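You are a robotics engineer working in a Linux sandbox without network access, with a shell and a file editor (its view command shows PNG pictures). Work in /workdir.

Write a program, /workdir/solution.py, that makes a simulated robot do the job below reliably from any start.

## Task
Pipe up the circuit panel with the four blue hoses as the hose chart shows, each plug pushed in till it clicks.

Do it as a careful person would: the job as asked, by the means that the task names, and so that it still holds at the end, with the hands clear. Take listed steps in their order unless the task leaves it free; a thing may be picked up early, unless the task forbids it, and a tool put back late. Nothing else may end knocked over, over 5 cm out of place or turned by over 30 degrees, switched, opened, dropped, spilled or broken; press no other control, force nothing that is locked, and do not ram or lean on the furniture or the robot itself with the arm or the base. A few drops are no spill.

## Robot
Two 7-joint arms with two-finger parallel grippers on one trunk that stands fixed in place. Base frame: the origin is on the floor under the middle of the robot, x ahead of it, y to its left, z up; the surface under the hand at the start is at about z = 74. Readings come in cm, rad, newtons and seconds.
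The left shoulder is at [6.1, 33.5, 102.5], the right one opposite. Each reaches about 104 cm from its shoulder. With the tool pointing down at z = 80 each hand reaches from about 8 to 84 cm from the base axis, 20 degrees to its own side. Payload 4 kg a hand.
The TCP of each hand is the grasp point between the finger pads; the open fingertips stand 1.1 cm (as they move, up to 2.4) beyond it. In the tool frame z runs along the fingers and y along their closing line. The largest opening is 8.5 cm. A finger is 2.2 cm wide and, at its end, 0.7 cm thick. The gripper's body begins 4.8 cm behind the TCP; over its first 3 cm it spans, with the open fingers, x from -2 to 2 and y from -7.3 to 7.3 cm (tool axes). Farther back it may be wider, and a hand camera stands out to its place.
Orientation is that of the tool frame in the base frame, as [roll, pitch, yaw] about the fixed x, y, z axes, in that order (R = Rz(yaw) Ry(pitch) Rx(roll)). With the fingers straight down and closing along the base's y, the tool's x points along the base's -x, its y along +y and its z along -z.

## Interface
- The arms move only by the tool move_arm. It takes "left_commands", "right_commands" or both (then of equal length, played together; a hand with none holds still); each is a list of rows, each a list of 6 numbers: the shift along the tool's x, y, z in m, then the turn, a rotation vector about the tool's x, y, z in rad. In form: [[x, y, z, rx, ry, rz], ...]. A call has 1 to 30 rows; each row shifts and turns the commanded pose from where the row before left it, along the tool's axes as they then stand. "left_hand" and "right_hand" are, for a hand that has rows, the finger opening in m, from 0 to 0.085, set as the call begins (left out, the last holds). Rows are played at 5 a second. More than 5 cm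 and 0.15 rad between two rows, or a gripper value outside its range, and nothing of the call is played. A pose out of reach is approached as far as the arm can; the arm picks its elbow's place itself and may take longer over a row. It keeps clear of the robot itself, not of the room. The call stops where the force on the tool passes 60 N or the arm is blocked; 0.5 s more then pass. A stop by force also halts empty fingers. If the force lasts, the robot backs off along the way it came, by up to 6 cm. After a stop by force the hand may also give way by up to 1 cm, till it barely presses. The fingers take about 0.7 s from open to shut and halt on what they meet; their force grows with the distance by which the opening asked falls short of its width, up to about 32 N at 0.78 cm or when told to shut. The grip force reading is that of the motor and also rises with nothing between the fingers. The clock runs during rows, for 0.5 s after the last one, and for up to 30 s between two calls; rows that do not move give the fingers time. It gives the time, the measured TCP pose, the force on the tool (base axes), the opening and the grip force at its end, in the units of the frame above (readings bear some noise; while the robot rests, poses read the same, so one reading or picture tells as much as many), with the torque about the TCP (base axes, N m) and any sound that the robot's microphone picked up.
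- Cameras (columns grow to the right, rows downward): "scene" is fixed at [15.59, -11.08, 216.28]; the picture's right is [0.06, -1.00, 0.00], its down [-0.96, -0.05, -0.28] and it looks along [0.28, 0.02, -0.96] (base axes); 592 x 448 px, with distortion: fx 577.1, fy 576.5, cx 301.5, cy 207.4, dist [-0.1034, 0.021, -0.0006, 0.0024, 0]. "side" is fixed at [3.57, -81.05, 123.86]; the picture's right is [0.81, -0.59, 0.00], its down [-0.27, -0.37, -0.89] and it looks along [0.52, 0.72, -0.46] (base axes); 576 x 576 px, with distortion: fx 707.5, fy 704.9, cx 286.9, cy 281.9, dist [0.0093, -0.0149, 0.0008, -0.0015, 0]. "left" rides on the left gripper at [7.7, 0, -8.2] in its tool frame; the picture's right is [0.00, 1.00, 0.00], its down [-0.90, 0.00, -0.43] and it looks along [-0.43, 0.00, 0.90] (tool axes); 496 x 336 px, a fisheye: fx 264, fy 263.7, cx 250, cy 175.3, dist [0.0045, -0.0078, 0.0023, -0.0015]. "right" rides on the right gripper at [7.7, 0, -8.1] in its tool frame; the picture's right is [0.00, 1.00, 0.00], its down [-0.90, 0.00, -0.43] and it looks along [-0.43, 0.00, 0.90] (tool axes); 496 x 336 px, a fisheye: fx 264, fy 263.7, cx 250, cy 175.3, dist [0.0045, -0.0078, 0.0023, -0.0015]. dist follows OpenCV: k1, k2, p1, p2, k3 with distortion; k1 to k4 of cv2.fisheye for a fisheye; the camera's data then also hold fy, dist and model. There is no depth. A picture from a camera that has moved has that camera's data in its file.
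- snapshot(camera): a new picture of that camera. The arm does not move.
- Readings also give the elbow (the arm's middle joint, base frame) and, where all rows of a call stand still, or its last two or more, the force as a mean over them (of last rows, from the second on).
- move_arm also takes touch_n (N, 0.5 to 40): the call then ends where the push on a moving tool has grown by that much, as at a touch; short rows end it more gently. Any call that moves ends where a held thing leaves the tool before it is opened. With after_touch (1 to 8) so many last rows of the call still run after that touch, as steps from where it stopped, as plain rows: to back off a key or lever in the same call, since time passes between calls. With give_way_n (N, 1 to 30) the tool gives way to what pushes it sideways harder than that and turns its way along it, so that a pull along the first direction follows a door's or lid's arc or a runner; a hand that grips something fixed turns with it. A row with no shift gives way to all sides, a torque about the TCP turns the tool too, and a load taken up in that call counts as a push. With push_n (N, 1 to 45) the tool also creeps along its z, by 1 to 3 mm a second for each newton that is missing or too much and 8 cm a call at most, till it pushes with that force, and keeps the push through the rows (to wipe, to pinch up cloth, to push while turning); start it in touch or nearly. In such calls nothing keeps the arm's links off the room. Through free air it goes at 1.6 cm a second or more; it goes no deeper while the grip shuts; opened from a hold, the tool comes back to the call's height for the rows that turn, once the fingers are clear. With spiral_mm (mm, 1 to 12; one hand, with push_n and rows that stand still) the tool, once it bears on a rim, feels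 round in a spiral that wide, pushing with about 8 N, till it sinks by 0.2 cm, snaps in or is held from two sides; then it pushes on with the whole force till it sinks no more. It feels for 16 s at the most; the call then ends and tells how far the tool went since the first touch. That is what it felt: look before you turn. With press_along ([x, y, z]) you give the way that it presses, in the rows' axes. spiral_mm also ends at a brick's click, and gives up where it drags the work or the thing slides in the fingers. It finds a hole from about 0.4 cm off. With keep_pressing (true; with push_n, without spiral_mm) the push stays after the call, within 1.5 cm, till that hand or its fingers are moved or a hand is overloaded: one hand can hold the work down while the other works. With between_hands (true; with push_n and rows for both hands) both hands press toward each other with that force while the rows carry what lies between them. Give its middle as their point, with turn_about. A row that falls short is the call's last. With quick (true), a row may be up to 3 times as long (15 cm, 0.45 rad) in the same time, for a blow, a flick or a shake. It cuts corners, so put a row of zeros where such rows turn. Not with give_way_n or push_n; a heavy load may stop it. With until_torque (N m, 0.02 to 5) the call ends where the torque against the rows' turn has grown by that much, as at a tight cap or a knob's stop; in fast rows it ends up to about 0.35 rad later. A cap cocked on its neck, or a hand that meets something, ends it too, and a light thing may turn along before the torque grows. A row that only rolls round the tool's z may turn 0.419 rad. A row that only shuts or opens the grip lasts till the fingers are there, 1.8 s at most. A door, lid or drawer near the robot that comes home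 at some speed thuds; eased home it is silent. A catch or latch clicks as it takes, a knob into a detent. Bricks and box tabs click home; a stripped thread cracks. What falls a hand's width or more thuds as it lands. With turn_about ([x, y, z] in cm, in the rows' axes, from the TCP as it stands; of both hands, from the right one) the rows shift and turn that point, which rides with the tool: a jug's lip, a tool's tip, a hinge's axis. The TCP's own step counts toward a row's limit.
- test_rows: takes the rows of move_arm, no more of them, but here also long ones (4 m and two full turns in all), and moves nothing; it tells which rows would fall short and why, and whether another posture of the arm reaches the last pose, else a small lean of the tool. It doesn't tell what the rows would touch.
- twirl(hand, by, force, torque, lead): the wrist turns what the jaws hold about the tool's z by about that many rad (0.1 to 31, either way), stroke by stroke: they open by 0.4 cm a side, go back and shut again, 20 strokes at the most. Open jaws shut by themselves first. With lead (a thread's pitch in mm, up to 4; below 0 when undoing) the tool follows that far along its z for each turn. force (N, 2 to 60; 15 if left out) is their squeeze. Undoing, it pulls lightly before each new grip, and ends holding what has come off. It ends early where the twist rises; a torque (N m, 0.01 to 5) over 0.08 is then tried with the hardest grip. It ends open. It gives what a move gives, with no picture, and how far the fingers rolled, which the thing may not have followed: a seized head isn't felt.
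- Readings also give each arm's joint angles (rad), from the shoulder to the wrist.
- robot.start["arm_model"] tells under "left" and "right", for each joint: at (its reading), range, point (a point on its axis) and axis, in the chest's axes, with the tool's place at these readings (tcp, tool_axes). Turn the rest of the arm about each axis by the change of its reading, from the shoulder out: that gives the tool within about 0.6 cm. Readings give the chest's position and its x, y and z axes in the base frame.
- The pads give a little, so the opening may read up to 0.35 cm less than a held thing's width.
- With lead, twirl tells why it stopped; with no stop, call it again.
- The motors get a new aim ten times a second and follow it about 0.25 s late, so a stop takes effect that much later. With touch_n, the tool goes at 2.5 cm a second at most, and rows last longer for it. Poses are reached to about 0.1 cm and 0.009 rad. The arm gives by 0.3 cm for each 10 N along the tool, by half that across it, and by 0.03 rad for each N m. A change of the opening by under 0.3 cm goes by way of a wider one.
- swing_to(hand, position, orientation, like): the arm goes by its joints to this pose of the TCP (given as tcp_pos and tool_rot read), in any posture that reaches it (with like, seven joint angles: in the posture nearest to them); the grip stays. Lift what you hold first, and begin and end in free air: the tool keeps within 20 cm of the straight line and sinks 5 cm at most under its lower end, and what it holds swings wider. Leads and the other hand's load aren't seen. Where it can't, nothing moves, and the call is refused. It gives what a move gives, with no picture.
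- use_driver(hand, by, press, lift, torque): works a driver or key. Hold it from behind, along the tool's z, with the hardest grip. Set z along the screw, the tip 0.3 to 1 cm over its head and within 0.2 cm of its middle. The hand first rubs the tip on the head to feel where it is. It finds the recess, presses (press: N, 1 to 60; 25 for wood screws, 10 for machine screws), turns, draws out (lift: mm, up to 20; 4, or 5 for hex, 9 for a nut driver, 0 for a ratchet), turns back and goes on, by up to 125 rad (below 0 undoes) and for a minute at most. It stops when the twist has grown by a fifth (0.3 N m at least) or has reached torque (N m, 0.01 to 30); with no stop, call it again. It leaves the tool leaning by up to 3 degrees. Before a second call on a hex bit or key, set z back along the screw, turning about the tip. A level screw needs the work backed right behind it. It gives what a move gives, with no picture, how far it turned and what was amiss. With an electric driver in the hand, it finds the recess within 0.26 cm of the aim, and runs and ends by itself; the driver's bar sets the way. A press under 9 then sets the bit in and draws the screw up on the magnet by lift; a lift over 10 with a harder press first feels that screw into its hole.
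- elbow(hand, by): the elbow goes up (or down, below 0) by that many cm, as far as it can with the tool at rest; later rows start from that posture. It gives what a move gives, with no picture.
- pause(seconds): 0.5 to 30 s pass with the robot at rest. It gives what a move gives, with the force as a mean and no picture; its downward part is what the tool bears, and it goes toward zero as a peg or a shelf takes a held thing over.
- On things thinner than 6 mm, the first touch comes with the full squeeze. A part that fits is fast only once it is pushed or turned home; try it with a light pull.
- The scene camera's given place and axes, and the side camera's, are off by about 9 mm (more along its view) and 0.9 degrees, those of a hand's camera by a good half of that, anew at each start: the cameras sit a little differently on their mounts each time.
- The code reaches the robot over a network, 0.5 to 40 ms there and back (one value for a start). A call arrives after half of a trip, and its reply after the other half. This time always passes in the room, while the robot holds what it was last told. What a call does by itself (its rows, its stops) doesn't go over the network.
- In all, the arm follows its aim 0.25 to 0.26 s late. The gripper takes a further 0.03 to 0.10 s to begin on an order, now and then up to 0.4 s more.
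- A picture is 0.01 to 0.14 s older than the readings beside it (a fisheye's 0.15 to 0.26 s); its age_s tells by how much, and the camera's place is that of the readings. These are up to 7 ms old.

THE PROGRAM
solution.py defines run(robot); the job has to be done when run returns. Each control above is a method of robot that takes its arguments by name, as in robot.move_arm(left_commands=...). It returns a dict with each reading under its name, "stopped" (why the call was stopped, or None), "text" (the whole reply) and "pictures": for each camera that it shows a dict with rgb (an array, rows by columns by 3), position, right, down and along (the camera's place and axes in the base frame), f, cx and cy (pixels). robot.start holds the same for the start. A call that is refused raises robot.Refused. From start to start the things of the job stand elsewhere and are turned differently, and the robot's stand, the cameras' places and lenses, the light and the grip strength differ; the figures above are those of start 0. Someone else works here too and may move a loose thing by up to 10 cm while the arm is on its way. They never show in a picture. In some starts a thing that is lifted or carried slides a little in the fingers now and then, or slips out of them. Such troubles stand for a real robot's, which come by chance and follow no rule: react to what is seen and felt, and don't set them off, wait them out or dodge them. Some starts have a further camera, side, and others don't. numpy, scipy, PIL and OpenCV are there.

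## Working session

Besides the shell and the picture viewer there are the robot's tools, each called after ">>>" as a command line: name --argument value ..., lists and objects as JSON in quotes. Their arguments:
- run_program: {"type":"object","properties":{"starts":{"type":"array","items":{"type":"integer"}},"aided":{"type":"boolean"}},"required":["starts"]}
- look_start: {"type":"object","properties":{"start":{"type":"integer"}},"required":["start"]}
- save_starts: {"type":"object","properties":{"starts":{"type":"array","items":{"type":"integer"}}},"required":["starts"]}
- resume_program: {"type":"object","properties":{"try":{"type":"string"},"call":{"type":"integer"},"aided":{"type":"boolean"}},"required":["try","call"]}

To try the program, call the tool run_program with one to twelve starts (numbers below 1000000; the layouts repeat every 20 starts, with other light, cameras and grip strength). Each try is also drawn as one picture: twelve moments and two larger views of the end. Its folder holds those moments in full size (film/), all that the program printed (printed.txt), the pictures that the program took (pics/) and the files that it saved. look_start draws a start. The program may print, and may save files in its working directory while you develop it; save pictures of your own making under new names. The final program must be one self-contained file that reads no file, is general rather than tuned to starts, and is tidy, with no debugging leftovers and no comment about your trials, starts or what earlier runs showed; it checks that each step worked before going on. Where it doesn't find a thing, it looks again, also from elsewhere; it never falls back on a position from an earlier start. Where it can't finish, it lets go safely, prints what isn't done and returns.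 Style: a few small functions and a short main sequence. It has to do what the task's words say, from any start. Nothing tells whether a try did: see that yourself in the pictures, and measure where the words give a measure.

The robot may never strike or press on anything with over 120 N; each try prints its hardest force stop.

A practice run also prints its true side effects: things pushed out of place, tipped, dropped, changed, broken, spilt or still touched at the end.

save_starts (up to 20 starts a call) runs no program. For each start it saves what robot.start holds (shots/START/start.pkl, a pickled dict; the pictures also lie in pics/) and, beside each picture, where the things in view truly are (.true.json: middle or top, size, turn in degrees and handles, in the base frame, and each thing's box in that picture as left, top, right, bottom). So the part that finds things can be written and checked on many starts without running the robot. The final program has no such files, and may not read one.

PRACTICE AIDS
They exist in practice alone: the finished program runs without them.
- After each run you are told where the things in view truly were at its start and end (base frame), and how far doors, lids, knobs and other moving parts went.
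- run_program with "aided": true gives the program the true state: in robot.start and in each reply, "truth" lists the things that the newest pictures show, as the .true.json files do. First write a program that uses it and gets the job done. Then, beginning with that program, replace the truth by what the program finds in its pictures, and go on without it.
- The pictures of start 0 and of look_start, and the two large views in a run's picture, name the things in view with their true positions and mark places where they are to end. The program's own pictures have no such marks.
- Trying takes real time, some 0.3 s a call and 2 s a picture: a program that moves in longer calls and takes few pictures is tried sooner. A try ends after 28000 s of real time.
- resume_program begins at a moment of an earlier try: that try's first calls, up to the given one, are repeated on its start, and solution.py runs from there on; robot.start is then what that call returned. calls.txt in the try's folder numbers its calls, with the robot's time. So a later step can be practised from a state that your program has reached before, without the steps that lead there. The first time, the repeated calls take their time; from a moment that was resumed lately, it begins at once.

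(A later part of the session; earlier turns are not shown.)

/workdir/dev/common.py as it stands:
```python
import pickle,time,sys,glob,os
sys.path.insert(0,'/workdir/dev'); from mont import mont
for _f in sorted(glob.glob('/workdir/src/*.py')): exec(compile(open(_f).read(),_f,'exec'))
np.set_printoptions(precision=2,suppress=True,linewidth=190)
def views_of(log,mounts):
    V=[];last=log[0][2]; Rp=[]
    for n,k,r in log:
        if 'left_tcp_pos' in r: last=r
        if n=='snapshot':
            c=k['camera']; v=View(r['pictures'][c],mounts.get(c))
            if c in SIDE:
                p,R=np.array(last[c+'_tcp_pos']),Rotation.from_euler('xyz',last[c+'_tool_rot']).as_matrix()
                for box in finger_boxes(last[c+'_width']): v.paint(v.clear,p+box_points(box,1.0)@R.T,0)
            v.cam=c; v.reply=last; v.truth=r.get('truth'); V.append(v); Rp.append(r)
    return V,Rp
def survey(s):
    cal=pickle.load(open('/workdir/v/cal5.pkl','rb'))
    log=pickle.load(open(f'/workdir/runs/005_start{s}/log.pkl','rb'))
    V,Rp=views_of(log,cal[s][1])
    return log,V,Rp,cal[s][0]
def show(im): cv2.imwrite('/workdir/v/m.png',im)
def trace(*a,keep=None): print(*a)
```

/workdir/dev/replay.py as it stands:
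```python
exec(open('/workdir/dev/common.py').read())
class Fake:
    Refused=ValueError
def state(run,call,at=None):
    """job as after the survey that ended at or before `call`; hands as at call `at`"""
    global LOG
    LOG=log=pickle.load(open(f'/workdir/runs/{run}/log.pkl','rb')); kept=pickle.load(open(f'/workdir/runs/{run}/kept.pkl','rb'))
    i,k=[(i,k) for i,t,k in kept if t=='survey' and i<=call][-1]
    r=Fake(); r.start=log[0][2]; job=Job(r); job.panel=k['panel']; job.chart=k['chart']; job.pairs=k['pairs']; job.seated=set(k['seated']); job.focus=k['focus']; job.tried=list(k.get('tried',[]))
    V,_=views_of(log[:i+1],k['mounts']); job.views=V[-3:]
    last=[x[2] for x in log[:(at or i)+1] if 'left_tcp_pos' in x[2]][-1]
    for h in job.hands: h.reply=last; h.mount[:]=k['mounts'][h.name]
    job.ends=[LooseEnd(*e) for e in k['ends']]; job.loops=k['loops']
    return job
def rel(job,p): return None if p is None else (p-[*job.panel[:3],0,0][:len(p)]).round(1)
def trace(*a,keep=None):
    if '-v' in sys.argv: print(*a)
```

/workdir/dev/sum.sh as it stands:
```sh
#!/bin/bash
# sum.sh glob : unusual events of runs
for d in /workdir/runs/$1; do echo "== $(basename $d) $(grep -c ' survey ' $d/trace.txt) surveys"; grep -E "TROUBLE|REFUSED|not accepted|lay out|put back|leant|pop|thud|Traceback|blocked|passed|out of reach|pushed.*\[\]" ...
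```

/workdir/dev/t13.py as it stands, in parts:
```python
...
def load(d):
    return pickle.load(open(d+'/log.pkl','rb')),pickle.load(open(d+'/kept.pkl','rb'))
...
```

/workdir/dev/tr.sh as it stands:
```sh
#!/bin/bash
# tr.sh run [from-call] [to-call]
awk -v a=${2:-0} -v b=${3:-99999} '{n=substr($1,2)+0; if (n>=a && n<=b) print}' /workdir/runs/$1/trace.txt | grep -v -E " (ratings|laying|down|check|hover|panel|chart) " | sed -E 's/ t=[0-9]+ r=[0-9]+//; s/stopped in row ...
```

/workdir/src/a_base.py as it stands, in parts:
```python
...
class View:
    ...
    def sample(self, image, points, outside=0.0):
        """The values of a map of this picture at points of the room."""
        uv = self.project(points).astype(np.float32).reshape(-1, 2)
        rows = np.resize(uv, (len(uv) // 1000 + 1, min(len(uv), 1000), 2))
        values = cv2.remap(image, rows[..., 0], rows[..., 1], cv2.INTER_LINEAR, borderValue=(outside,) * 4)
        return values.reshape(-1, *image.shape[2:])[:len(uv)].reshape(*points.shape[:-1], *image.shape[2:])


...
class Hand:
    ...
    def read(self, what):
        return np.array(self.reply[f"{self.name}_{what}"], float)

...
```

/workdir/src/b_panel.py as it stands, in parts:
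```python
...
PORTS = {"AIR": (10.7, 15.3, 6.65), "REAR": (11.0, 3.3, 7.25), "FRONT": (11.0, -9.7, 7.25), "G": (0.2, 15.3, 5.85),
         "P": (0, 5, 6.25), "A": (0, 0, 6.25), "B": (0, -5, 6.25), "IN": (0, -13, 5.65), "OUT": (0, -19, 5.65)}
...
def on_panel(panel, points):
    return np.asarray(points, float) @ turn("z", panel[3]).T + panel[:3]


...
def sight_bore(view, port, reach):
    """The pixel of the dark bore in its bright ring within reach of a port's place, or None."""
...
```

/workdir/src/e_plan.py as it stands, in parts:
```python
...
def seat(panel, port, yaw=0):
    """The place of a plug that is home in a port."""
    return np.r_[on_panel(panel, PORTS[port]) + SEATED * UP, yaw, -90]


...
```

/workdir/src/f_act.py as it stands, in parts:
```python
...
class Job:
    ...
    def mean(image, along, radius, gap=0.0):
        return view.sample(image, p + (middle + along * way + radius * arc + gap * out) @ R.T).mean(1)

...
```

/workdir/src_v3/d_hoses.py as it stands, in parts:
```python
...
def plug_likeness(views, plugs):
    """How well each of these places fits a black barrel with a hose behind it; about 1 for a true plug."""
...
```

>>> run_program --starts '[52,54,27,28,30,31,33,37,59,29]'

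```text
start 52: the program ran to its end; ended at 683 s after 253 calls; force stops 0; side effects: none; picture: runs/011_start52/film.png
truly, at the start (base frame, cm): air hose middle [48.1, 57.9, 74.3]; hose plug middle [35.3, 54.7, 74.6], turned -65.0 degrees; hose plug middle [37.4, 50.4, 74.6], turned -65.0 degrees; air hose middle [41.1, 36.8, 74.3]; hose plug middle [30.6, 35.3, 74.6], turned -103.0 degrees; hose plug middle [29.5, 30.6, 74.6], turned -103.0 degrees; air hose middle [61.0, -22.9, 74.3]; hose plug middle [49.5, -16.5, 74.6], turned -108.0 degrees; hose plug middle [48.0, -21.1, 74.6], turned -108.0 degrees; air hose middle [50.9, -27.4, 74.3]; hose plug middle [37.4, -27.0, 74.6], turned -60.0 degrees; hose plug middle [39.8, -31.2, 74.6], turned -60.0 degrees
truly, at the end (base frame, cm): air hose middle [50.0, 19.1, 81.3]; hose plug middle [42.1, 13.2, 81.0], turned 158.0 degrees; hose plug middle [53.1, 16.5, 82.0], turned -51.0 degrees; air hose middle [52.4, 21.0, 83.6]; hose plug middle [52.8, 28.5, 81.4], turned -147.0 degrees; hose plug middle [42.1, 18.2, 81.0], turned 171.0 degrees; air hose middle [49.9, 5.1, 81.9]; hose plug middle [42.1, 8.2, 81.0], turned -112.0 degrees; hose plug middle [42.1, 0.2, 80.4], turned -116.0 degrees; air hose middle [53.2, -2.8, 81.3]; hose plug middle [42.1, -5.8, 80.4], turned -113.0 degrees; hose plug middle [53.1, 3.5, 82.0], turned 8.0 degrees; orange t-shirt middle [50.2, -65.9, 78.0]
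REAR to A is done.
B to IN is done.
AIR to P is done.
FRONT to OUT is done.
sim 683 real 926 cpu 82

start 54: the program ran to its end; ended at 632 s after 235 calls; force stops 0; side effects: none; picture: runs/011_start54/film.png
truly, at the start (base frame, cm): air hose middle [40.8, 33.5, 74.3]; hose plug middle [28.3, 37.8, 74.6], turned -99.0 degrees; hose plug middle [27.6, 33.1, 74.6], turned -99.0 degrees; air hose middle [31.0, 21.8, 74.3]; hose plug middle [27.3, 15.6, 74.6], turned -101.0 degrees; hose plug middle [26.3, 10.9, 74.6], turned -101.0 degrees; air hose middle [37.9, -28.4, 74.3]; hose plug middle [24.4, -28.8, 74.6], turned -68.0 degrees; hose plug middle [26.2, -33.3, 74.6], turned -68.0 degrees; air hose middle [42.1, -54.6, 74.3]; hose plug middle [33.3, -44.8, 74.6], turned -127.0 degrees; hose plug middle [30.4, -48.7, 74.6], turned -127.0 degrees; hose chart middle [72.7, -7.5, 87.3], turned -84.0 degrees
truly, at the end (base frame, cm): air hose middle [47.4, 4.4, 82.1]; hose plug middle [48.1, 1.5, 82.0], turned -39.0 degrees; hose plug middle [37.1, -1.7, 81.1], turned -82.0 degrees; air hose middle [42.9, 10.3, 80.5]; hose plug middle [37.1, 3.2, 81.0], turned 165.0 degrees; hose plug middle [47.8, 13.5, 81.4], turned -150.0 degrees; air hose middle [43.1, -15.6, 81.0]; hose plug middle [37.1, -6.9, 81.1], turned -53.0 degrees; hose plug middle [37.1, -14.8, 80.4], turned -145.0 degrees; air hose middle [47.4, -20.5, 82.1]; hose plug middle [37.1, -20.8, 80.4], turned -113.0 degrees; hose plug middle [48.1, -11.5, 82.0], turned -143.0 degrees
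truly, parts that move: light switch rocker turns from -7 (shut) to 7 (open) degrees: 7 at the start, 7 to 7 on the way, 7 at the end
FRONT to OUT is done.
B to IN is done.
REAR to A is done.
AIR to P is done.
sim 632 real 829 cpu 92

start 27: the program ran to its end; ended at 996 s after 352 calls; force stops 0; side effects: none; picture: runs/011_start27/film.png
truly, at the start (base frame, cm): air hose middle [51.9, 41.6, 74.3]; hose plug middle [38.9, 42.9, 74.6], turned -85.0 degrees; hose plug middle [39.3, 38.1, 74.6], turned -85.0 degrees; air hose middle [57.3, 31.5, 74.3]; hose plug middle [44.9, 35.8, 74.6], turned -99.0 degrees; hose plug middle [44.2, 31.1, 74.6], turned -98.0 degrees; air hose middle [52.1, -24.8, 74.3]; hose plug middle [38.8, -24.1, 74.6], turned -78.0 degrees; hose plug middle [39.8, -28.8, 74.7], turned -78.0 degrees; air hose middle [41.6, -30.9, 74.3]; hose plug middle [29.0, -27.3, 74.6], turned -54.0 degrees; hose plug middle [31.9, -31.2, 74.6], turned -53.0 degrees; hose chart middle [72.3, -7.2, 87.3], turned -83.0 degrees
truly, at the end (base frame, cm): air hose middle [43.4, 2.3, 83.9]; hose plug middle [53.1, 6.5, 82.0], turned -43.0 degrees; hose plug middle [42.1, 3.2, 81.0], turned -158.0 degrees; air hose middle [53.0, 8.6, 86.1]; hose plug middle [42.1, 8.2, 81.0], turned 158.0 degrees; hose plug middle [52.8, 18.5, 81.4], turned -78.0 degrees; air hose middle [46.0, -13.3, 82.0]; hose plug middle [42.1, -15.8, 80.4], turned -112.0 degrees; hose plug middle [53.1, -6.5, 82.1], turned -152.0 degrees; air hose middle [37.2, -11.1, 80.7]; hose plug middle [42.1, -1.8, 81.0], turned 170.0 degrees; hose plug middle [42.1, -9.8, 80.4], turned -156.0 degrees
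FRONT to OUT is done.
B to IN is done.
REAR to A is done.
AIR to P is done.
sim 996 real 1338 cpu 126

start 28: the program ran to its end; ended at 1971 s after 617 calls; force stops 0; side effects: none; picture: runs/011_start28/film.png
truly, at the start (base frame, cm): air hose middle [52.1, 49.9, 74.3]; hose plug middle [38.9, 49.0, 74.6], turned -75.0 degrees; hose plug middle [40.2, 44.3, 74.6], turned -75.0 degrees; air hose middle [48.9, 38.9, 74.3]; hose plug middle [35.8, 38.0, 74.6], turned -75.0 degrees; hose plug middle [37.1, 33.3, 74.6], turned -75.0 degrees; air hose middle [54.9, -23.2, 74.3]; hose plug middle [42.0, -20.4, 74.6], turned -88.0 degrees; hose plug middle [42.1, -25.2, 74.6], turned -88.0 degrees; air hose middle [41.1, -32.4, 74.3]; hose plug middle [28.3, -29.1, 74.6], turned -94.0 degrees; hose plug middle [28.0, -33.9, 74.6], turned -94.0 degrees; hose chart middle [67.1, -0.5, 87.3], turned -101.0 degrees
truly, at the end (base frame, cm): air hose middle [48.7, 25.5, 79.1]; hose plug middle [48.1, 11.5, 82.0], turned -8.0 degrees; hose plug middle [37.0, 38.4, 74.6], turned 18.0 degrees; air hose middle [39.3, 18.2, 81.3]; hose plug middle [47.8, 23.6, 81.5], turned -46.0 degrees; hose plug middle [37.1, 13.2, 81.0], turned -142.0 degrees; air hose middle [43.6, -0.2, 82.2]; hose plug middle [37.1, -10.8, 80.4], turned -172.0 degrees; hose plug middle [48.1, -1.5, 82.0], turned -23.0 degrees; air hose middle [32.9, 3.0, 80.0]; hose plug middle [37.1, 3.2, 81.0], turned -142.0 degrees; hose plug middle [37.1, -4.8, 80.4], turned 17.0 degrees; orange t-shirt middle [45.2, -70.9, 78.0]
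FRONT to OUT is done.
B to IN is done.
AIR to P is done.
REAR to A is NOT done: no plug in A.
sim 1971 real 2556 cpu 269

start 30: the program ran to its end; ended at 672 s after 245 calls; force stops 0; side effects: none; picture: runs/011_start30/film.png
truly, at the start (base frame, cm): air hose middle [44.3, 50.2, 74.3]; hose plug middle [31.2, 48.7, 74.6], turned -73.0 degrees; hose plug middle [32.6, 44.1, 74.6], turned -73.0 degrees; air hose middle [39.3, 32.1, 74.3]; hose plug middle [26.7, 35.1, 74.6], turned -96.0 degrees; hose plug middle [26.1, 30.3, 74.6], turned -96.0 degrees; air hose middle [37.4, -18.0, 74.3]; hose plug middle [23.9, -18.9, 74.6], turned -57.0 degrees; hose plug middle [26.6, -22.9, 74.6], turned -57.0 degrees; air hose middle [41.8, -43.8, 74.3]; hose plug middle [32.3, -34.7, 74.6], turned -123.0 degrees; hose plug middle [29.7, -38.7, 74.6], turned -123.0 degrees; hose chart middle [67.9, -2.4, 87.3], turned -104.0 degrees
truly, at the end (base frame, cm): air hose middle [41.8, 23.0, 86.1]; hose plug middle [47.8, 23.5, 81.4], turned -32.0 degrees; hose plug middle [37.1, 13.2, 81.0], turned -128.0 degrees; air hose middle [43.8, 16.5, 82.0]; hose plug middle [48.1, 11.5, 82.0], turned -47.0 degrees; hose plug middle [37.1, 8.2, 81.0], turned -40.0 degrees; air hose middle [39.9, 3.8, 80.5]; hose plug middle [37.1, 3.2, 81.0], turned -8.0 degrees; hose plug middle [37.1, -4.8, 80.4], turned 12.0 degrees; air hose middle [47.4, -4.9, 81.0]; hose plug middle [37.1, -10.8, 80.4], turned 158.0 degrees; hose plug middle [48.1, -1.5, 82.0], turned -26.0 degrees; orange t-shirt middle [45.2, -70.9, 78.0]
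FRONT to OUT is done.
B to IN is done.
AIR to P is done.
REAR to A is done.
sim 672 real 932 cpu 89

start 31: the program ran to its end; ended at 1332 s after 465 calls; force stops 0; side effects: none; picture: runs/011_start31/film.png
truly, at the start (base frame, cm): air hose middle [51.6, 32.7, 74.3]; hose plug middle [38.4, 32.2, 74.6], turned -77.0 degrees; hose plug middle [39.5, 27.6, 74.6], turned -77.0 degrees; air hose middle [39.9, 20.4, 74.3]; hose plug middle [27.4, 24.6, 74.6], turned -98.0 degrees; hose plug middle [26.7, 19.9, 74.6], turned -98.0 degrees; air hose middle [46.0, -34.7, 74.3]; hose plug middle [32.6, -34.8, 74.6], turned -71.0 degrees; hose plug middle [34.2, -39.3, 74.6], turned -71.0 degrees; air hose middle [42.7, -49.9, 74.3]; hose plug middle [29.6, -49.2, 74.6], turned -83.0 degrees; hose plug middle [30.2, -53.9, 74.6], turned -83.0 degrees; hose chart middle [68.3, -13.1, 87.3], turned -100.0 degrees
truly, at the end (base frame, cm): air hose middle [39.2, 5.1, 81.0]; hose plug middle [47.8, 8.6, 81.5], turned -39.0 degrees; hose plug middle [37.1, -1.8, 81.0], turned -98.0 degrees; air hose middle [37.7, -3.3, 81.8]; hose plug middle [48.1, -3.5, 82.0], turned -45.0 degrees; hose plug middle [37.1, -6.8, 81.0], turned -172.0 degrees; air hose middle [31.0, -16.1, 81.6]; hose plug middle [37.1, -11.8, 81.0], turned 68.0 degrees; hose plug middle [37.1, -19.8, 80.4], turned -162.0 degrees; air hose middle [37.3, -21.7, 81.5]; hose plug middle [37.1, -25.8, 80.4], turned -22.0 degrees; hose plug middle [48.1, -16.5, 82.0], turned -127.0 degrees
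FRONT to OUT is done.
B to IN is done.
REAR to A is done.
AIR to P is done.
sim 1332 real 1780 cpu 205

start 33: the program ran to its end; ended at 1291 s after 431 calls; force stops 0; side effects: none; picture: runs/011_start33/film.png
truly, at the start (base frame, cm): air hose middle [42.9, 51.4, 74.3]; hose plug middle [29.7, 51.9, 74.6], turned -82.0 degrees; hose plug middle [30.4, 47.1, 74.6], turned -82.0 degrees; air hose middle [36.0, 37.6, 74.3]; hose plug middle [24.1, 35.4, 74.6], turned -84.0 degrees; hose plug middle [24.6, 30.6, 74.6], turned -84.0 degrees; air hose middle [49.5, -15.2, 74.3]; hose plug middle [36.2, -12.8, 74.6], turned -78.0 degrees; hose plug middle [37.2, -17.5, 74.6], turned -78.0 degrees; air hose middle [45.8, -28.9, 74.3]; hose plug middle [34.9, -21.6, 74.6], turned -113.0 degrees; hose plug middle [33.0, -26.0, 74.6], turned -113.0 degrees; hose chart middle [71.3, 4.6, 87.3], turned -105.0 degrees; light switch rocker middle [88.6, 52.0, 114.3], turned to 7.0 degrees (shut -7.0, open 7.0)
truly, at the end (base frame, cm): air hose middle [42.2, 17.4, 82.4]; hose plug middle [37.1, 18.2, 81.1], turned 69.0 degrees; hose plug middle [47.8, 28.6, 81.7], turned -27.0 degrees; air hose middle [38.3, 16.8, 81.9]; hose plug middle [48.1, 16.5, 82.0], turned -32.0 degrees; hose plug middle [37.0, 13.2, 81.4], turned -127.0 degrees; air hose middle [41.3, 8.9, 80.3]; hose plug middle [37.1, 0.2, 80.4], turned -162.0 degrees; hose plug middle [37.1, 8.2, 81.0], turned 15.0 degrees; air hose middle [44.3, -0.2, 81.1]; hose plug middle [37.1, -5.8, 80.4], turned -142.0 degrees; hose plug middle [48.1, 3.5, 82.0], turned -26.0 degrees; orange t-shirt middle [45.2, -65.9, 78.0]; shirt basket middle [45.0, -65.5, 76.5], turned -90.0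 degrees
truly, parts that move: light switch rocker turns from -7 (shut) to 7 (open) degrees: 7 at the start, 7 to 7 on the way, 7 at the end
FRONT to OUT is done.
B to IN is NOT done: no plug in B.
REAR to A is done.
AIR to P is done.
sim 1290 real 1579 cpu 184

start 37: the program ran to its end; ended at 1455 s after 506 calls; force stops 0; side effects: none; picture: runs/011_start37/film.png
truly, at the start (base frame, cm): air hose middle [45.8, 40.3, 74.3]; hose plug middle [33.3, 44.3, 74.6], turned -98.0 degrees; hose plug middle [32.6, 39.6, 74.6], turned -97.0 degrees; air hose middle [40.9, 29.0, 74.3]; hose plug middle [30.6, 23.9, 74.6], turned -72.0 degrees; hose plug middle [32.1, 19.3, 74.6], turned -72.0 degrees; air hose middle [53.5, -29.3, 74.3]; hose plug middle [40.9, -25.6, 74.6], turned -96.0 degrees; hose plug middle [40.4, -30.4, 74.6], turned -96.0 degrees; air hose middle [47.9, -43.7, 74.3]; hose plug middle [38.7, -34.3, 74.6], turned -125.0 degrees; hose plug middle [36.0, -38.2, 74.6], turned -125.0 degrees; hose chart middle [74.0, -6.2, 87.3], turned -91.0 degrees
truly, at the end (base frame, cm): air hose middle [43.9, 14.7, 81.0]; hose plug middle [52.8, 18.5, 81.4], turned -30.0 degrees; hose plug middle [42.1, 8.2, 81.0], turned -98.0 degrees; air hose middle [48.1, 5.7, 81.3]; hose plug middle [53.1, 6.5, 82.1], turned -147.0 degrees; hose plug middle [42.1, 3.2, 81.0], turned -14.0 degrees; air hose middle [36.8, -8.9, 81.8]; hose plug middle [42.1, -1.8, 81.0], turned -8.0 degrees; hose plug middle [42.2, -9.8, 80.6], turned -134.0 degrees; air hose middle [53.8, -14.3, 80.3]; hose plug middle [42.2, -15.8, 80.6], turned -91.0 degrees; hose plug middle [53.1, -6.5, 82.0], turned -133.0 degrees
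FRONT to OUT is done.
B to IN is NOT done: no plug in IN.
REAR to A is done.
AIR to P is done.
sim 1455 real 1781 cpu 174

start 59: the program ran to its end; ended at 8531 s after 2674 calls; force stops 0; side effects: none; picture: runs/011_start59/film.png
truly, at the start (base frame, cm): air hose middle [55.0, 44.8, 74.3]; hose plug middle [43.7, 51.7, 74.6], turned -111.0 degrees; hose plug middle [42.0, 47.2, 74.6], turned -111.0 degrees; air hose middle [45.4, 41.2, 74.3]; hose plug middle [32.1, 43.6, 74.6], turned -69.0 degrees; hose plug middle [33.8, 39.1, 74.6], turned -69.0 degrees; air hose middle [47.5, -23.6, 74.3]; hose plug middle [36.7, -16.1, 74.6], turned -114.0 degrees; hose plug middle [34.7, -20.5, 74.6], turned -115.0 degrees; air hose middle [40.2, -19.8, 74.4]; hose plug middle [30.2, -12.1, 74.6], turned -114.0 degrees; hose plug middle [27.1, -16.0, 74.6], turned -113.0 degrees; hose chart middle [69.8, 1.8, 87.3], turned -100.0 degrees
truly, at the end (base frame, cm): air hose middle [23.3, 35.5, 75.6]; hose plug middle [25.2, 31.6, 74.6], turned 151.0 degrees; hose plug middle [31.0, 38.7, 74.9], turned -5.0 degrees; air hose middle [45.7, 28.8, 77.7]; hose plug middle [54.5, 24.0, 74.6], turned 159.0 degrees; hose plug middle [45.6, 36.1, 74.6], turned -120.0 degrees; air hose middle [30.3, -9.8, 78.2]; hose plug middle [37.0, 0.1, 80.7], turned 121.0 degrees; hose plug middle [37.9, -18.1, 74.6], turned 27.0 degrees; air hose middle [40.9, -6.0, 78.1]; hose plug middle [49.6, -24.1, 74.6], turned 95.0 degrees; hose plug middle [37.1, 13.2, 81.0], turned -34.0 degrees; orange t-shirt middle [45.2, -65.9, 78.0]; shirt basket middle [45.0, -65.5, 76.5], turned -90.0 degrees
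B to IN is NOT done: no plug in IN.
FRONT to OUT is NOT done: no plug in FRONT.
REAR to A is NOT done: no plug in REAR and A.
AIR to P is NOT done: no plug in AIR and P.
sim 8531 real 13012 cpu 1022

start 29: the program ran to its end; ended at 1178 s after 407 calls; force stops 0; side effects: none; picture: runs/011_start29/film.png
truly, at the start (base frame, cm): air hose middle [49.3, 50.2, 74.3]; hose plug middle [37.0, 55.4, 74.6], turned -106.0 degrees; hose plug middle [36.7, 52.0, 74.7], turned -109.0 degrees; air hose middle [47.1, 46.6, 74.3]; hose plug middle [34.1, 45.6, 74.6], turned -74.0 degrees; hose plug middle [35.0, 41.6, 74.6], turned -79.0 degrees; air hose middle [53.3, -25.0, 74.3]; hose plug middle [43.4, -16.4, 74.6], turned -120.0 degrees; hose plug middle [41.0, -20.5, 74.6], turned -120.0 degrees; air hose middle [42.7, -13.5, 75.2]; hose plug middle [30.4, -17.9, 74.6], turned -56.0 degrees; hose plug middle [33.1, -21.9, 74.6], turned -56.0 degrees; hose chart middle [78.7, 6.2, 87.3], turned -92.0 degrees
truly, at the end (base frame, cm): air hose middle [48.0, 23.3, 81.2]; hose plug middle [42.1, 18.2, 81.0], turned 97.0 degrees; hose plug middle [52.8, 28.5, 81.4], turned -51.0 degrees; air hose middle [47.8, 19.6, 81.3]; hose plug middle [42.1, 13.2, 81.0], turned 144.0 degrees; hose plug middle [53.1, 16.5, 82.0], turned -35.0 degrees; air hose middle [52.9, -5.2, 81.7]; hose plug middle [42.1, -5.8, 80.4], turned -145.0 degrees; hose plug middle [53.1, 3.5, 82.0], turned -136.0 degrees; air hose middle [39.5, 1.1, 81.7]; hose plug middle [42.1, 8.2, 81.0], turned -67.0 degrees; hose plug middle [42.1, 0.2, 80.4], turned -16.0 degrees; orange t-shirt middle [50.2, -65.9, 78.0]
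REAR to A is done.
B to IN is done.
FRONT to OUT is done.
AIR to P is done.
sim 1178 real 1495 cpu 125
```

```bash
cd /workdir
W=120 dev/sum.sh '011_start3[37]'
```

```text
== 011_start33 26 surveys
#91 swing_to REFUSED it found no way there; nothing moved
#163 lay out left 7.37 [ 8.86 31.56 0.55 112.08 0 ] [ 8.45 27.54 0.65 136 0 ] False
#270 lay out left 5.99 [ 0.14 -0.95 12.62 -113.05 0 ] [ -8.99 -35.25 0.65 248 0 ] False
#297 lay out left 10.02 [ -0.7 9.63 4.65 104.47 0 ] [ -2.51 -36.87 0.65 264 0 ] False
#345 lay out left 16.58 [ 1.19 3.04 10.18 124.93 0 ] [ -8.99 -35.25 0.65 248 0 ] False
#386 lay out left 8.1 [ 9.11 13.59 12.01 44.86 0 ] [ -2.51 -36.87 0.65 264 0 ] False
#413 lay out left 18.27 [ 1.14 -0.22 10.91 -105.25 0 ] [ -8.99 -35.25 0.65 248 0 ] False
== 011_start37 29 surveys
#69 TROUBLE the plug has turned too far
#70 put back [ 8.71 -39.63 0.65 288 0 ]
#83 lay out right 3.83 [ 8.9 -40.56 1.01 308.1 -27.12] [ -9.68 -37.11 0.65 248 0 ] True
#132 > move_arm the held thing left the tool
#132 TROUBLE the plug was lost or caught on the way
#141 lay out right 2.01 [ 0.12 -36.2 0.65 100.54 0 ] [ 2.08 -46.98 0.65 136 0 ] True
#326 lay out right 13.26 [ 1.35 -14.71 10.78 124.45 0 ] [-8.97 17.25 0.65 72 0 ] False
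#353 lay out right 13.74 [ -0.93 -16.6 12 7.92 0 ] [ -2.49 -28.87 0.65 304 0 ] False
#378 lay out right 13 [ 2.03 -15.62 8.94 82.96 0 ] [ 0.86 -28.99 0.65 312 0 ] False
#403 lay out right 14.49 [ 1.89 -14.44 8.67 119 0 ] [ -5.87 -28.65 0.65 296 0 ] False
#428 lay out right 12.25 [ 5.8 -18.3 9.16 7.02 0 ] [ 0.93 -30.84 0.65 312 0 ] False
#453 lay out right 14.07 [ 5.04 -18.5 6.04 6.68 0 ] [-9.41 11.33 0.65 80 0 ] False
#480 lay out right 14.8 [ 4.2 -18.59 6.62 7.53 0 ] [ -7.98 -24.81 0.65 288 0 ] False
```

```bash
cd /workdir; W=150 dev/tr.sh 011_start33 27 260 | grep -E "survey|lift|lay |second|pushed|TROUBLE" | cut -c1-140 | head -50
```

```text
#31 survey right 0 [-2,-35,158,0]0 [-4,-39,157,0]0 [0,-31,192,0]2 [-1,-26,193,0]2 [-12,17,186,0]4
#33 lift 1.78 [ 0.46 -30.68 0.65 192.1 0. ] 38
#42 lay B [ 9.58 -34.48 0.65 288. 0. ] 5.86 285.0 top 225 [-0.63 0.01 -0.48 1.16 -0.31 1.73 0.86]
#49 pushed [ 0.02 -0.03 -1. ] ['heard: snap'] 4.5
#58 survey right 1 [-2,-35,157,0]0 [-4,-39,157,0]0 [6,-30,275,0]B [-12,17,188,0]3
#60 second right 1.68 315.0 38 [0.75 0.38 0.2 1.63 0.17 1.27 1.04]
#72 pushed [-0.05 -0.14 -0.56] ['heard: snap'] 15.0
#81 survey right 2 [-2,-35,157,0]0 [-4,-39,157,0]0 [-12,17,187,0]2
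#83 lift 2.23 [ -3.75 -39.4 0.65 157.44 0. ] 38
#94 lay FRONT [ 3.5 -39.78 0.65 256. 0. ] 5.44 240.0 top 240 [-1.67 0.39 -1.92 1.18 0.09 1.83 0.86]
#101 pushed [-0.01 0.03 -0.72] ['heard: snap'] 4.9
#110 survey right 2 [2,-37,255,0]FRONT ?[1,-7]IN
#112 second right 2.14 285.0 38 [ 0.42 0.29 -0.05 1.75 0.21 1.28 0.75]
#124 pushed [ 0.07 -0.09 -0.97] ['heard: snap'] 5.0
#134 survey left 3 [-6,34,188,0]0 [-7,39,189,0]0 [-13,22,186,0]2 [-12,17,187,0]2 ?[-2,-6]IN
#136 lift 1.09 [-12.58 22.27 0.65 185.91 0. ] 38
#145 lay REAR [ 7.76 34.13 0.65 96. 0. ] 6.61 240.0 top 240 [-0.08 0.01 -0.04 1.16 0.33 1.75 -0.91]
#152 pushed [-0.04 -0.1 -0.81] ['heard: snap'] 5.0
#161 survey left 4 [-7,39,189,0]0 [-6,34,189,0]0 [9,36,82,0]REAR ?[3,9]IN
#163 lay out left 7.37 [ 8.86 31.56 0.55 112.08 0. ] [ 8.45 27.54 0.65 136. 0. ] False
#179 survey left 4 [-6,34,188,0]0 [-7,39,188,0]0 [7,31,145,0]REAR ?[2,9]IN
#181 second left 4.76 75.0 38 [-0.47 0.47 -0.51 1.55 0.37 1.42 0.49]
#193 pushed [ 0.02 0.16 -0.41] ['heard: snap'] 5.0
#202 survey left 5 [-6,34,188,0]0 [-7,39,189,0]0 ?[9,5]IN
#204 lift 1.82 [ -6.23 34.03 0.65 187.9 0. ] 38
#213 lay AIR [11.68 43.28 0.65 88. 0. ] 3.28 240.0 top 240 [ 0.21 0.16 0.68 1.02 0.11 1.68 -0.57]
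#220 pushed [-0.06 -0.04 -0.92] ['heard: snap'] 5.1
#229 survey left 6 [15,43,86,0]AIR ?[2,-19]IN
#231 second left 1.91 90.0 38 [-0.97 0.84 -1.36 1.48 1.07 1.56 1.25]
#243 pushed [ 0.04 0.22 -0.84] ['heard: snap'] 5.9
#252 survey left 7 ?[-2,-5]IN
#260 survey right 7 ?[2,-8]IN
```

```bash
cd /workdir; cat > dev/t39.py <<'E'
exec(open('/workdir/dev/replay.py').read())
import re
# seated / empty port statistics; a port counts as seated from the first survey that lists it
R=[]
for d in sorted(glob.glob('runs/01[01]*')):
    if '59' in d: continue
    kept=pickle.load(open(d+'/kept.pkl','rb')); S=[(i,k) for i,t,k in kept if t=='survey'][:14]
    if not S: continue
    log=pickle.load(open(d+'/log.pkl','rb')); ever=set()
    for i,k in S:
        ever|=k['seated']; V=views_of([log[0]]+log[i-6:i+1],k['mounts'])[0][-3:]; panel=k['panel']
        for p in PORTS:
            n=sum(sight_bore(v,on_panel(panel,PORTS[p]),0.2) is not None for v in V); s=seat(panel,p)
            dark=[]
            for v in V:
                x=v.sample(v.maps,s[:3]+np.array([[0,0,z] for z in (-.6,0,.6)])); dark.append(x[:,0].mean()+x[:,1].mean() if x[:,2].min()>.9 else np.nan)
            R.append((d[5:],i,p,p in ever,n,plug_likeness(V,s[None])[0],np.nanmean(dark) if np.isfinite(dark).any() else np.nan,abs(PORTS[p][1]-(k['focus'][1]-panel[1])*.7)))
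    del log
pickle.dump(R,open('v/t39.pkl','wb'))
for flag in (True,False):
    A=np.array([r[4:] for r in R if r[3]==flag]); print(flag,len(A),'bores',np.bincount(A[:,0].astype(int)),'like',np.percentile(A[:,1],[0,1,5,50,95,99,100]),'dark',np.nanpercentile(A[:,2],[0,1,5,50,95,99,100]))
for r in R:
    if r[3] and r[4]: print(r[:5],np.array(r[5:]))
E
python dev/t39.py 2>&1 | tail -20
```

```text
True 695 bores [693   2] like [0.24 0.32 0.41 0.65 0.88 0.93 0.98] dark [0.67 0.72 0.78 0.99 1.   1.   1.  ]
False 1078 bores [254 221 294 309] like [-0.08 -0.06 -0.03  0.03  0.15  0.19  0.26] dark [0.   0.   0.   0.15 0.67 0.73 0.79]
('011_start33', 110, 'B', True, 1) [ 0.62  0.8  22.84]
('011_start37', 259, 'IN', True, 1) [ 0.49  1.   34.7 ]
```

```bash
cd /workdir; W=170 dev/tr.sh 011_start59 27 330 | grep -E "survey|lift|lay |second|pushed|TROUBLE|put back|heard" | cut -c1-150 | head -44
```

```text
#52 survey right 0 [1,-34,152,48]0 [-2,-39,157,0]0 [-6,-30,157,0]2 [-9,-34,157,0]2 [-3,24,202,0]4 [-5,29,204,0]4
#54 lift 2.42 [ -9.25 -34.07 0.65 156.85 0. ] 30
#63 lay B [ 10.97 -27.47 0.65 296. 0. ] 7.1 270.0 top 270 [-0.48 0.49 -1.04 0.78 -0.05 1.86 1.1 ]
#70 pushed [-0.32 0.67 -0.66] [] 6.4
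#81 pushed [ 0.22 -0.07 -0.57] ['heard: snap'] 7.1
#93 survey right 1 [-1,-39,154,0]0 [-5,29,202,0]1 [6,33,158,0]2 [1,-34,159,0]0 [8,37,158,0]2 ?[12,-28]B
#96 lay out left 3.55 [ 11.8 -25.98 3.78 -71.24 0. ] [ -8.98 -27.25 0.65 248. 0. ] False
#101 TROUBLE the fingers missed
#114 survey right 1 [1,-34,159,0]0 [-4,27,235,19]1 [1,3,95,-30]2 ?[13,-28]B
#116 lay out right 3.81 [ 11.78 -24.78 4.26 -64.36 0. ] [ -8.98 -27.25 0.65 248. 0. ] False
#135 survey right 1 [-11,-31,245,50]0 [0,-34,159,0]1 [-2,-39,155,0]1 [-5,29,201,0]3 ?[2,-5]B
#143 survey left 1 [-3,22,200,0]0 [5,30,158,0]0 ?[-11,-33]B
#151 survey right 1 [1,-34,159,0]0 [-2,-39,155,0]0 [-3,24,201,0]2 ?[-1,-11]B
#159 survey left 1 [-11,-33,254,0]B
#162 second right 0.61 315.0 38 [ 0.22 0.26 -0.8 1.88 0.26 1.35 0.17]
#174 pushed [ 0.03 -0.47 -3.28] [] 9.5
#185 pushed [ 0.09 -0.46 -3.21] [] 9.4
#196 pushed [ 0.07 -0.48 -3.27] [] 9.4
#197 TROUBLE the plug does not click
#198 put back [ 0.98 -32.98 0.65 312. 0. ]
#209 survey right 1 [-3,24,201,0]0 [1,-32,331,-45]B [-2,-39,155,0]2 [0,-34,159,0]2 [-5,29,203,0]4 [6,33,158,0]4
#211 lay out right 4.25 [ -2.58 -29.55 3.88 -66.68 0. ] [ -2.23 -26.25 0.65 304. 0. ] False
#227 survey right 1 [1,-34,159,4]0 [-2,-39,156,0]0 [0,-29,340,-17]B [-5,29,200,0]3 [6,32,159,0]3 [8,35,228,30]5
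#230 lay out left 2.1 [ 0.4 -28.59 3.18 339.64 -16.84] [-10.86 -31.89 0.65 248. 0. ] True
#234 TROUBLE something lies under the fingers
#244 survey right 1 [0,-34,160,0]0 [-2,-39,155,0]0 [0,-29,340,-16]B [-3,24,204,0]3 [0,3,54,-29]4 [-5,29,201,0]5 [7,36,226,29]6 [6,33,158,0]5
#246 lay out right 3.82 [ 0.34 -28.63 3.12 340.1 -15.7 ] [ 4.52 -30.6 0.65 320. 0. ] True
#252 TROUBLE the fingers missed
#261 survey right 1 [-2,-39,155,0]0 [0,-34,160,0]0 [0,-29,340,-18]B [-3,24,202,0]3 [0,3,54,-26]4
#263 lay out right 4.55 [ -3. -23.57 2.89 -109.35 0. ] [ -8.98 -27.25 0.65 208. 0. ] False
#265 TROUBLE something lies under the fingers
#275 survey left 1 [1,-29,342,-17]B [0,-35,161,0]1 [-2,-39,154,0]1
#277 lay out left 4.09 [ -2.97 -27.49 1.53 -61.81 0. ] [ -5.89 -28.65 0.65 216. 0. ] False
#280 TROUBLE something lies under the fingers
#293 survey right 1 [0,-34,160,0]0 [0,-29,338,-24]1 [-5,29,202,0]2 [6,30,232,31]2 ?[0,-11]B
#301 survey left 1 [1,-30,349,0]B [0,-35,150,26]1 [-2,-40,143,25]1
#303 lay out left 5.04 [ 0.93 -29.62 0.65 348.92 0. ] [ -2.71 -30.86 0.65 304. 0. ] True
#307 TROUBLE something lies under the fingers
#317 survey right 1 [1,-34,160,0]0 [-1,-39,155,0]0 [1,3,92,-34]2 [1,-29,341,-21]B [-3,24,201,0]4
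#319 lay out right 6.39 [ 1.35 -29.04 2.55 340.88 -21.01] [ -2.71 -30.86 0.65 304. 0. ] True
#325 TROUBLE the fingers missed
```

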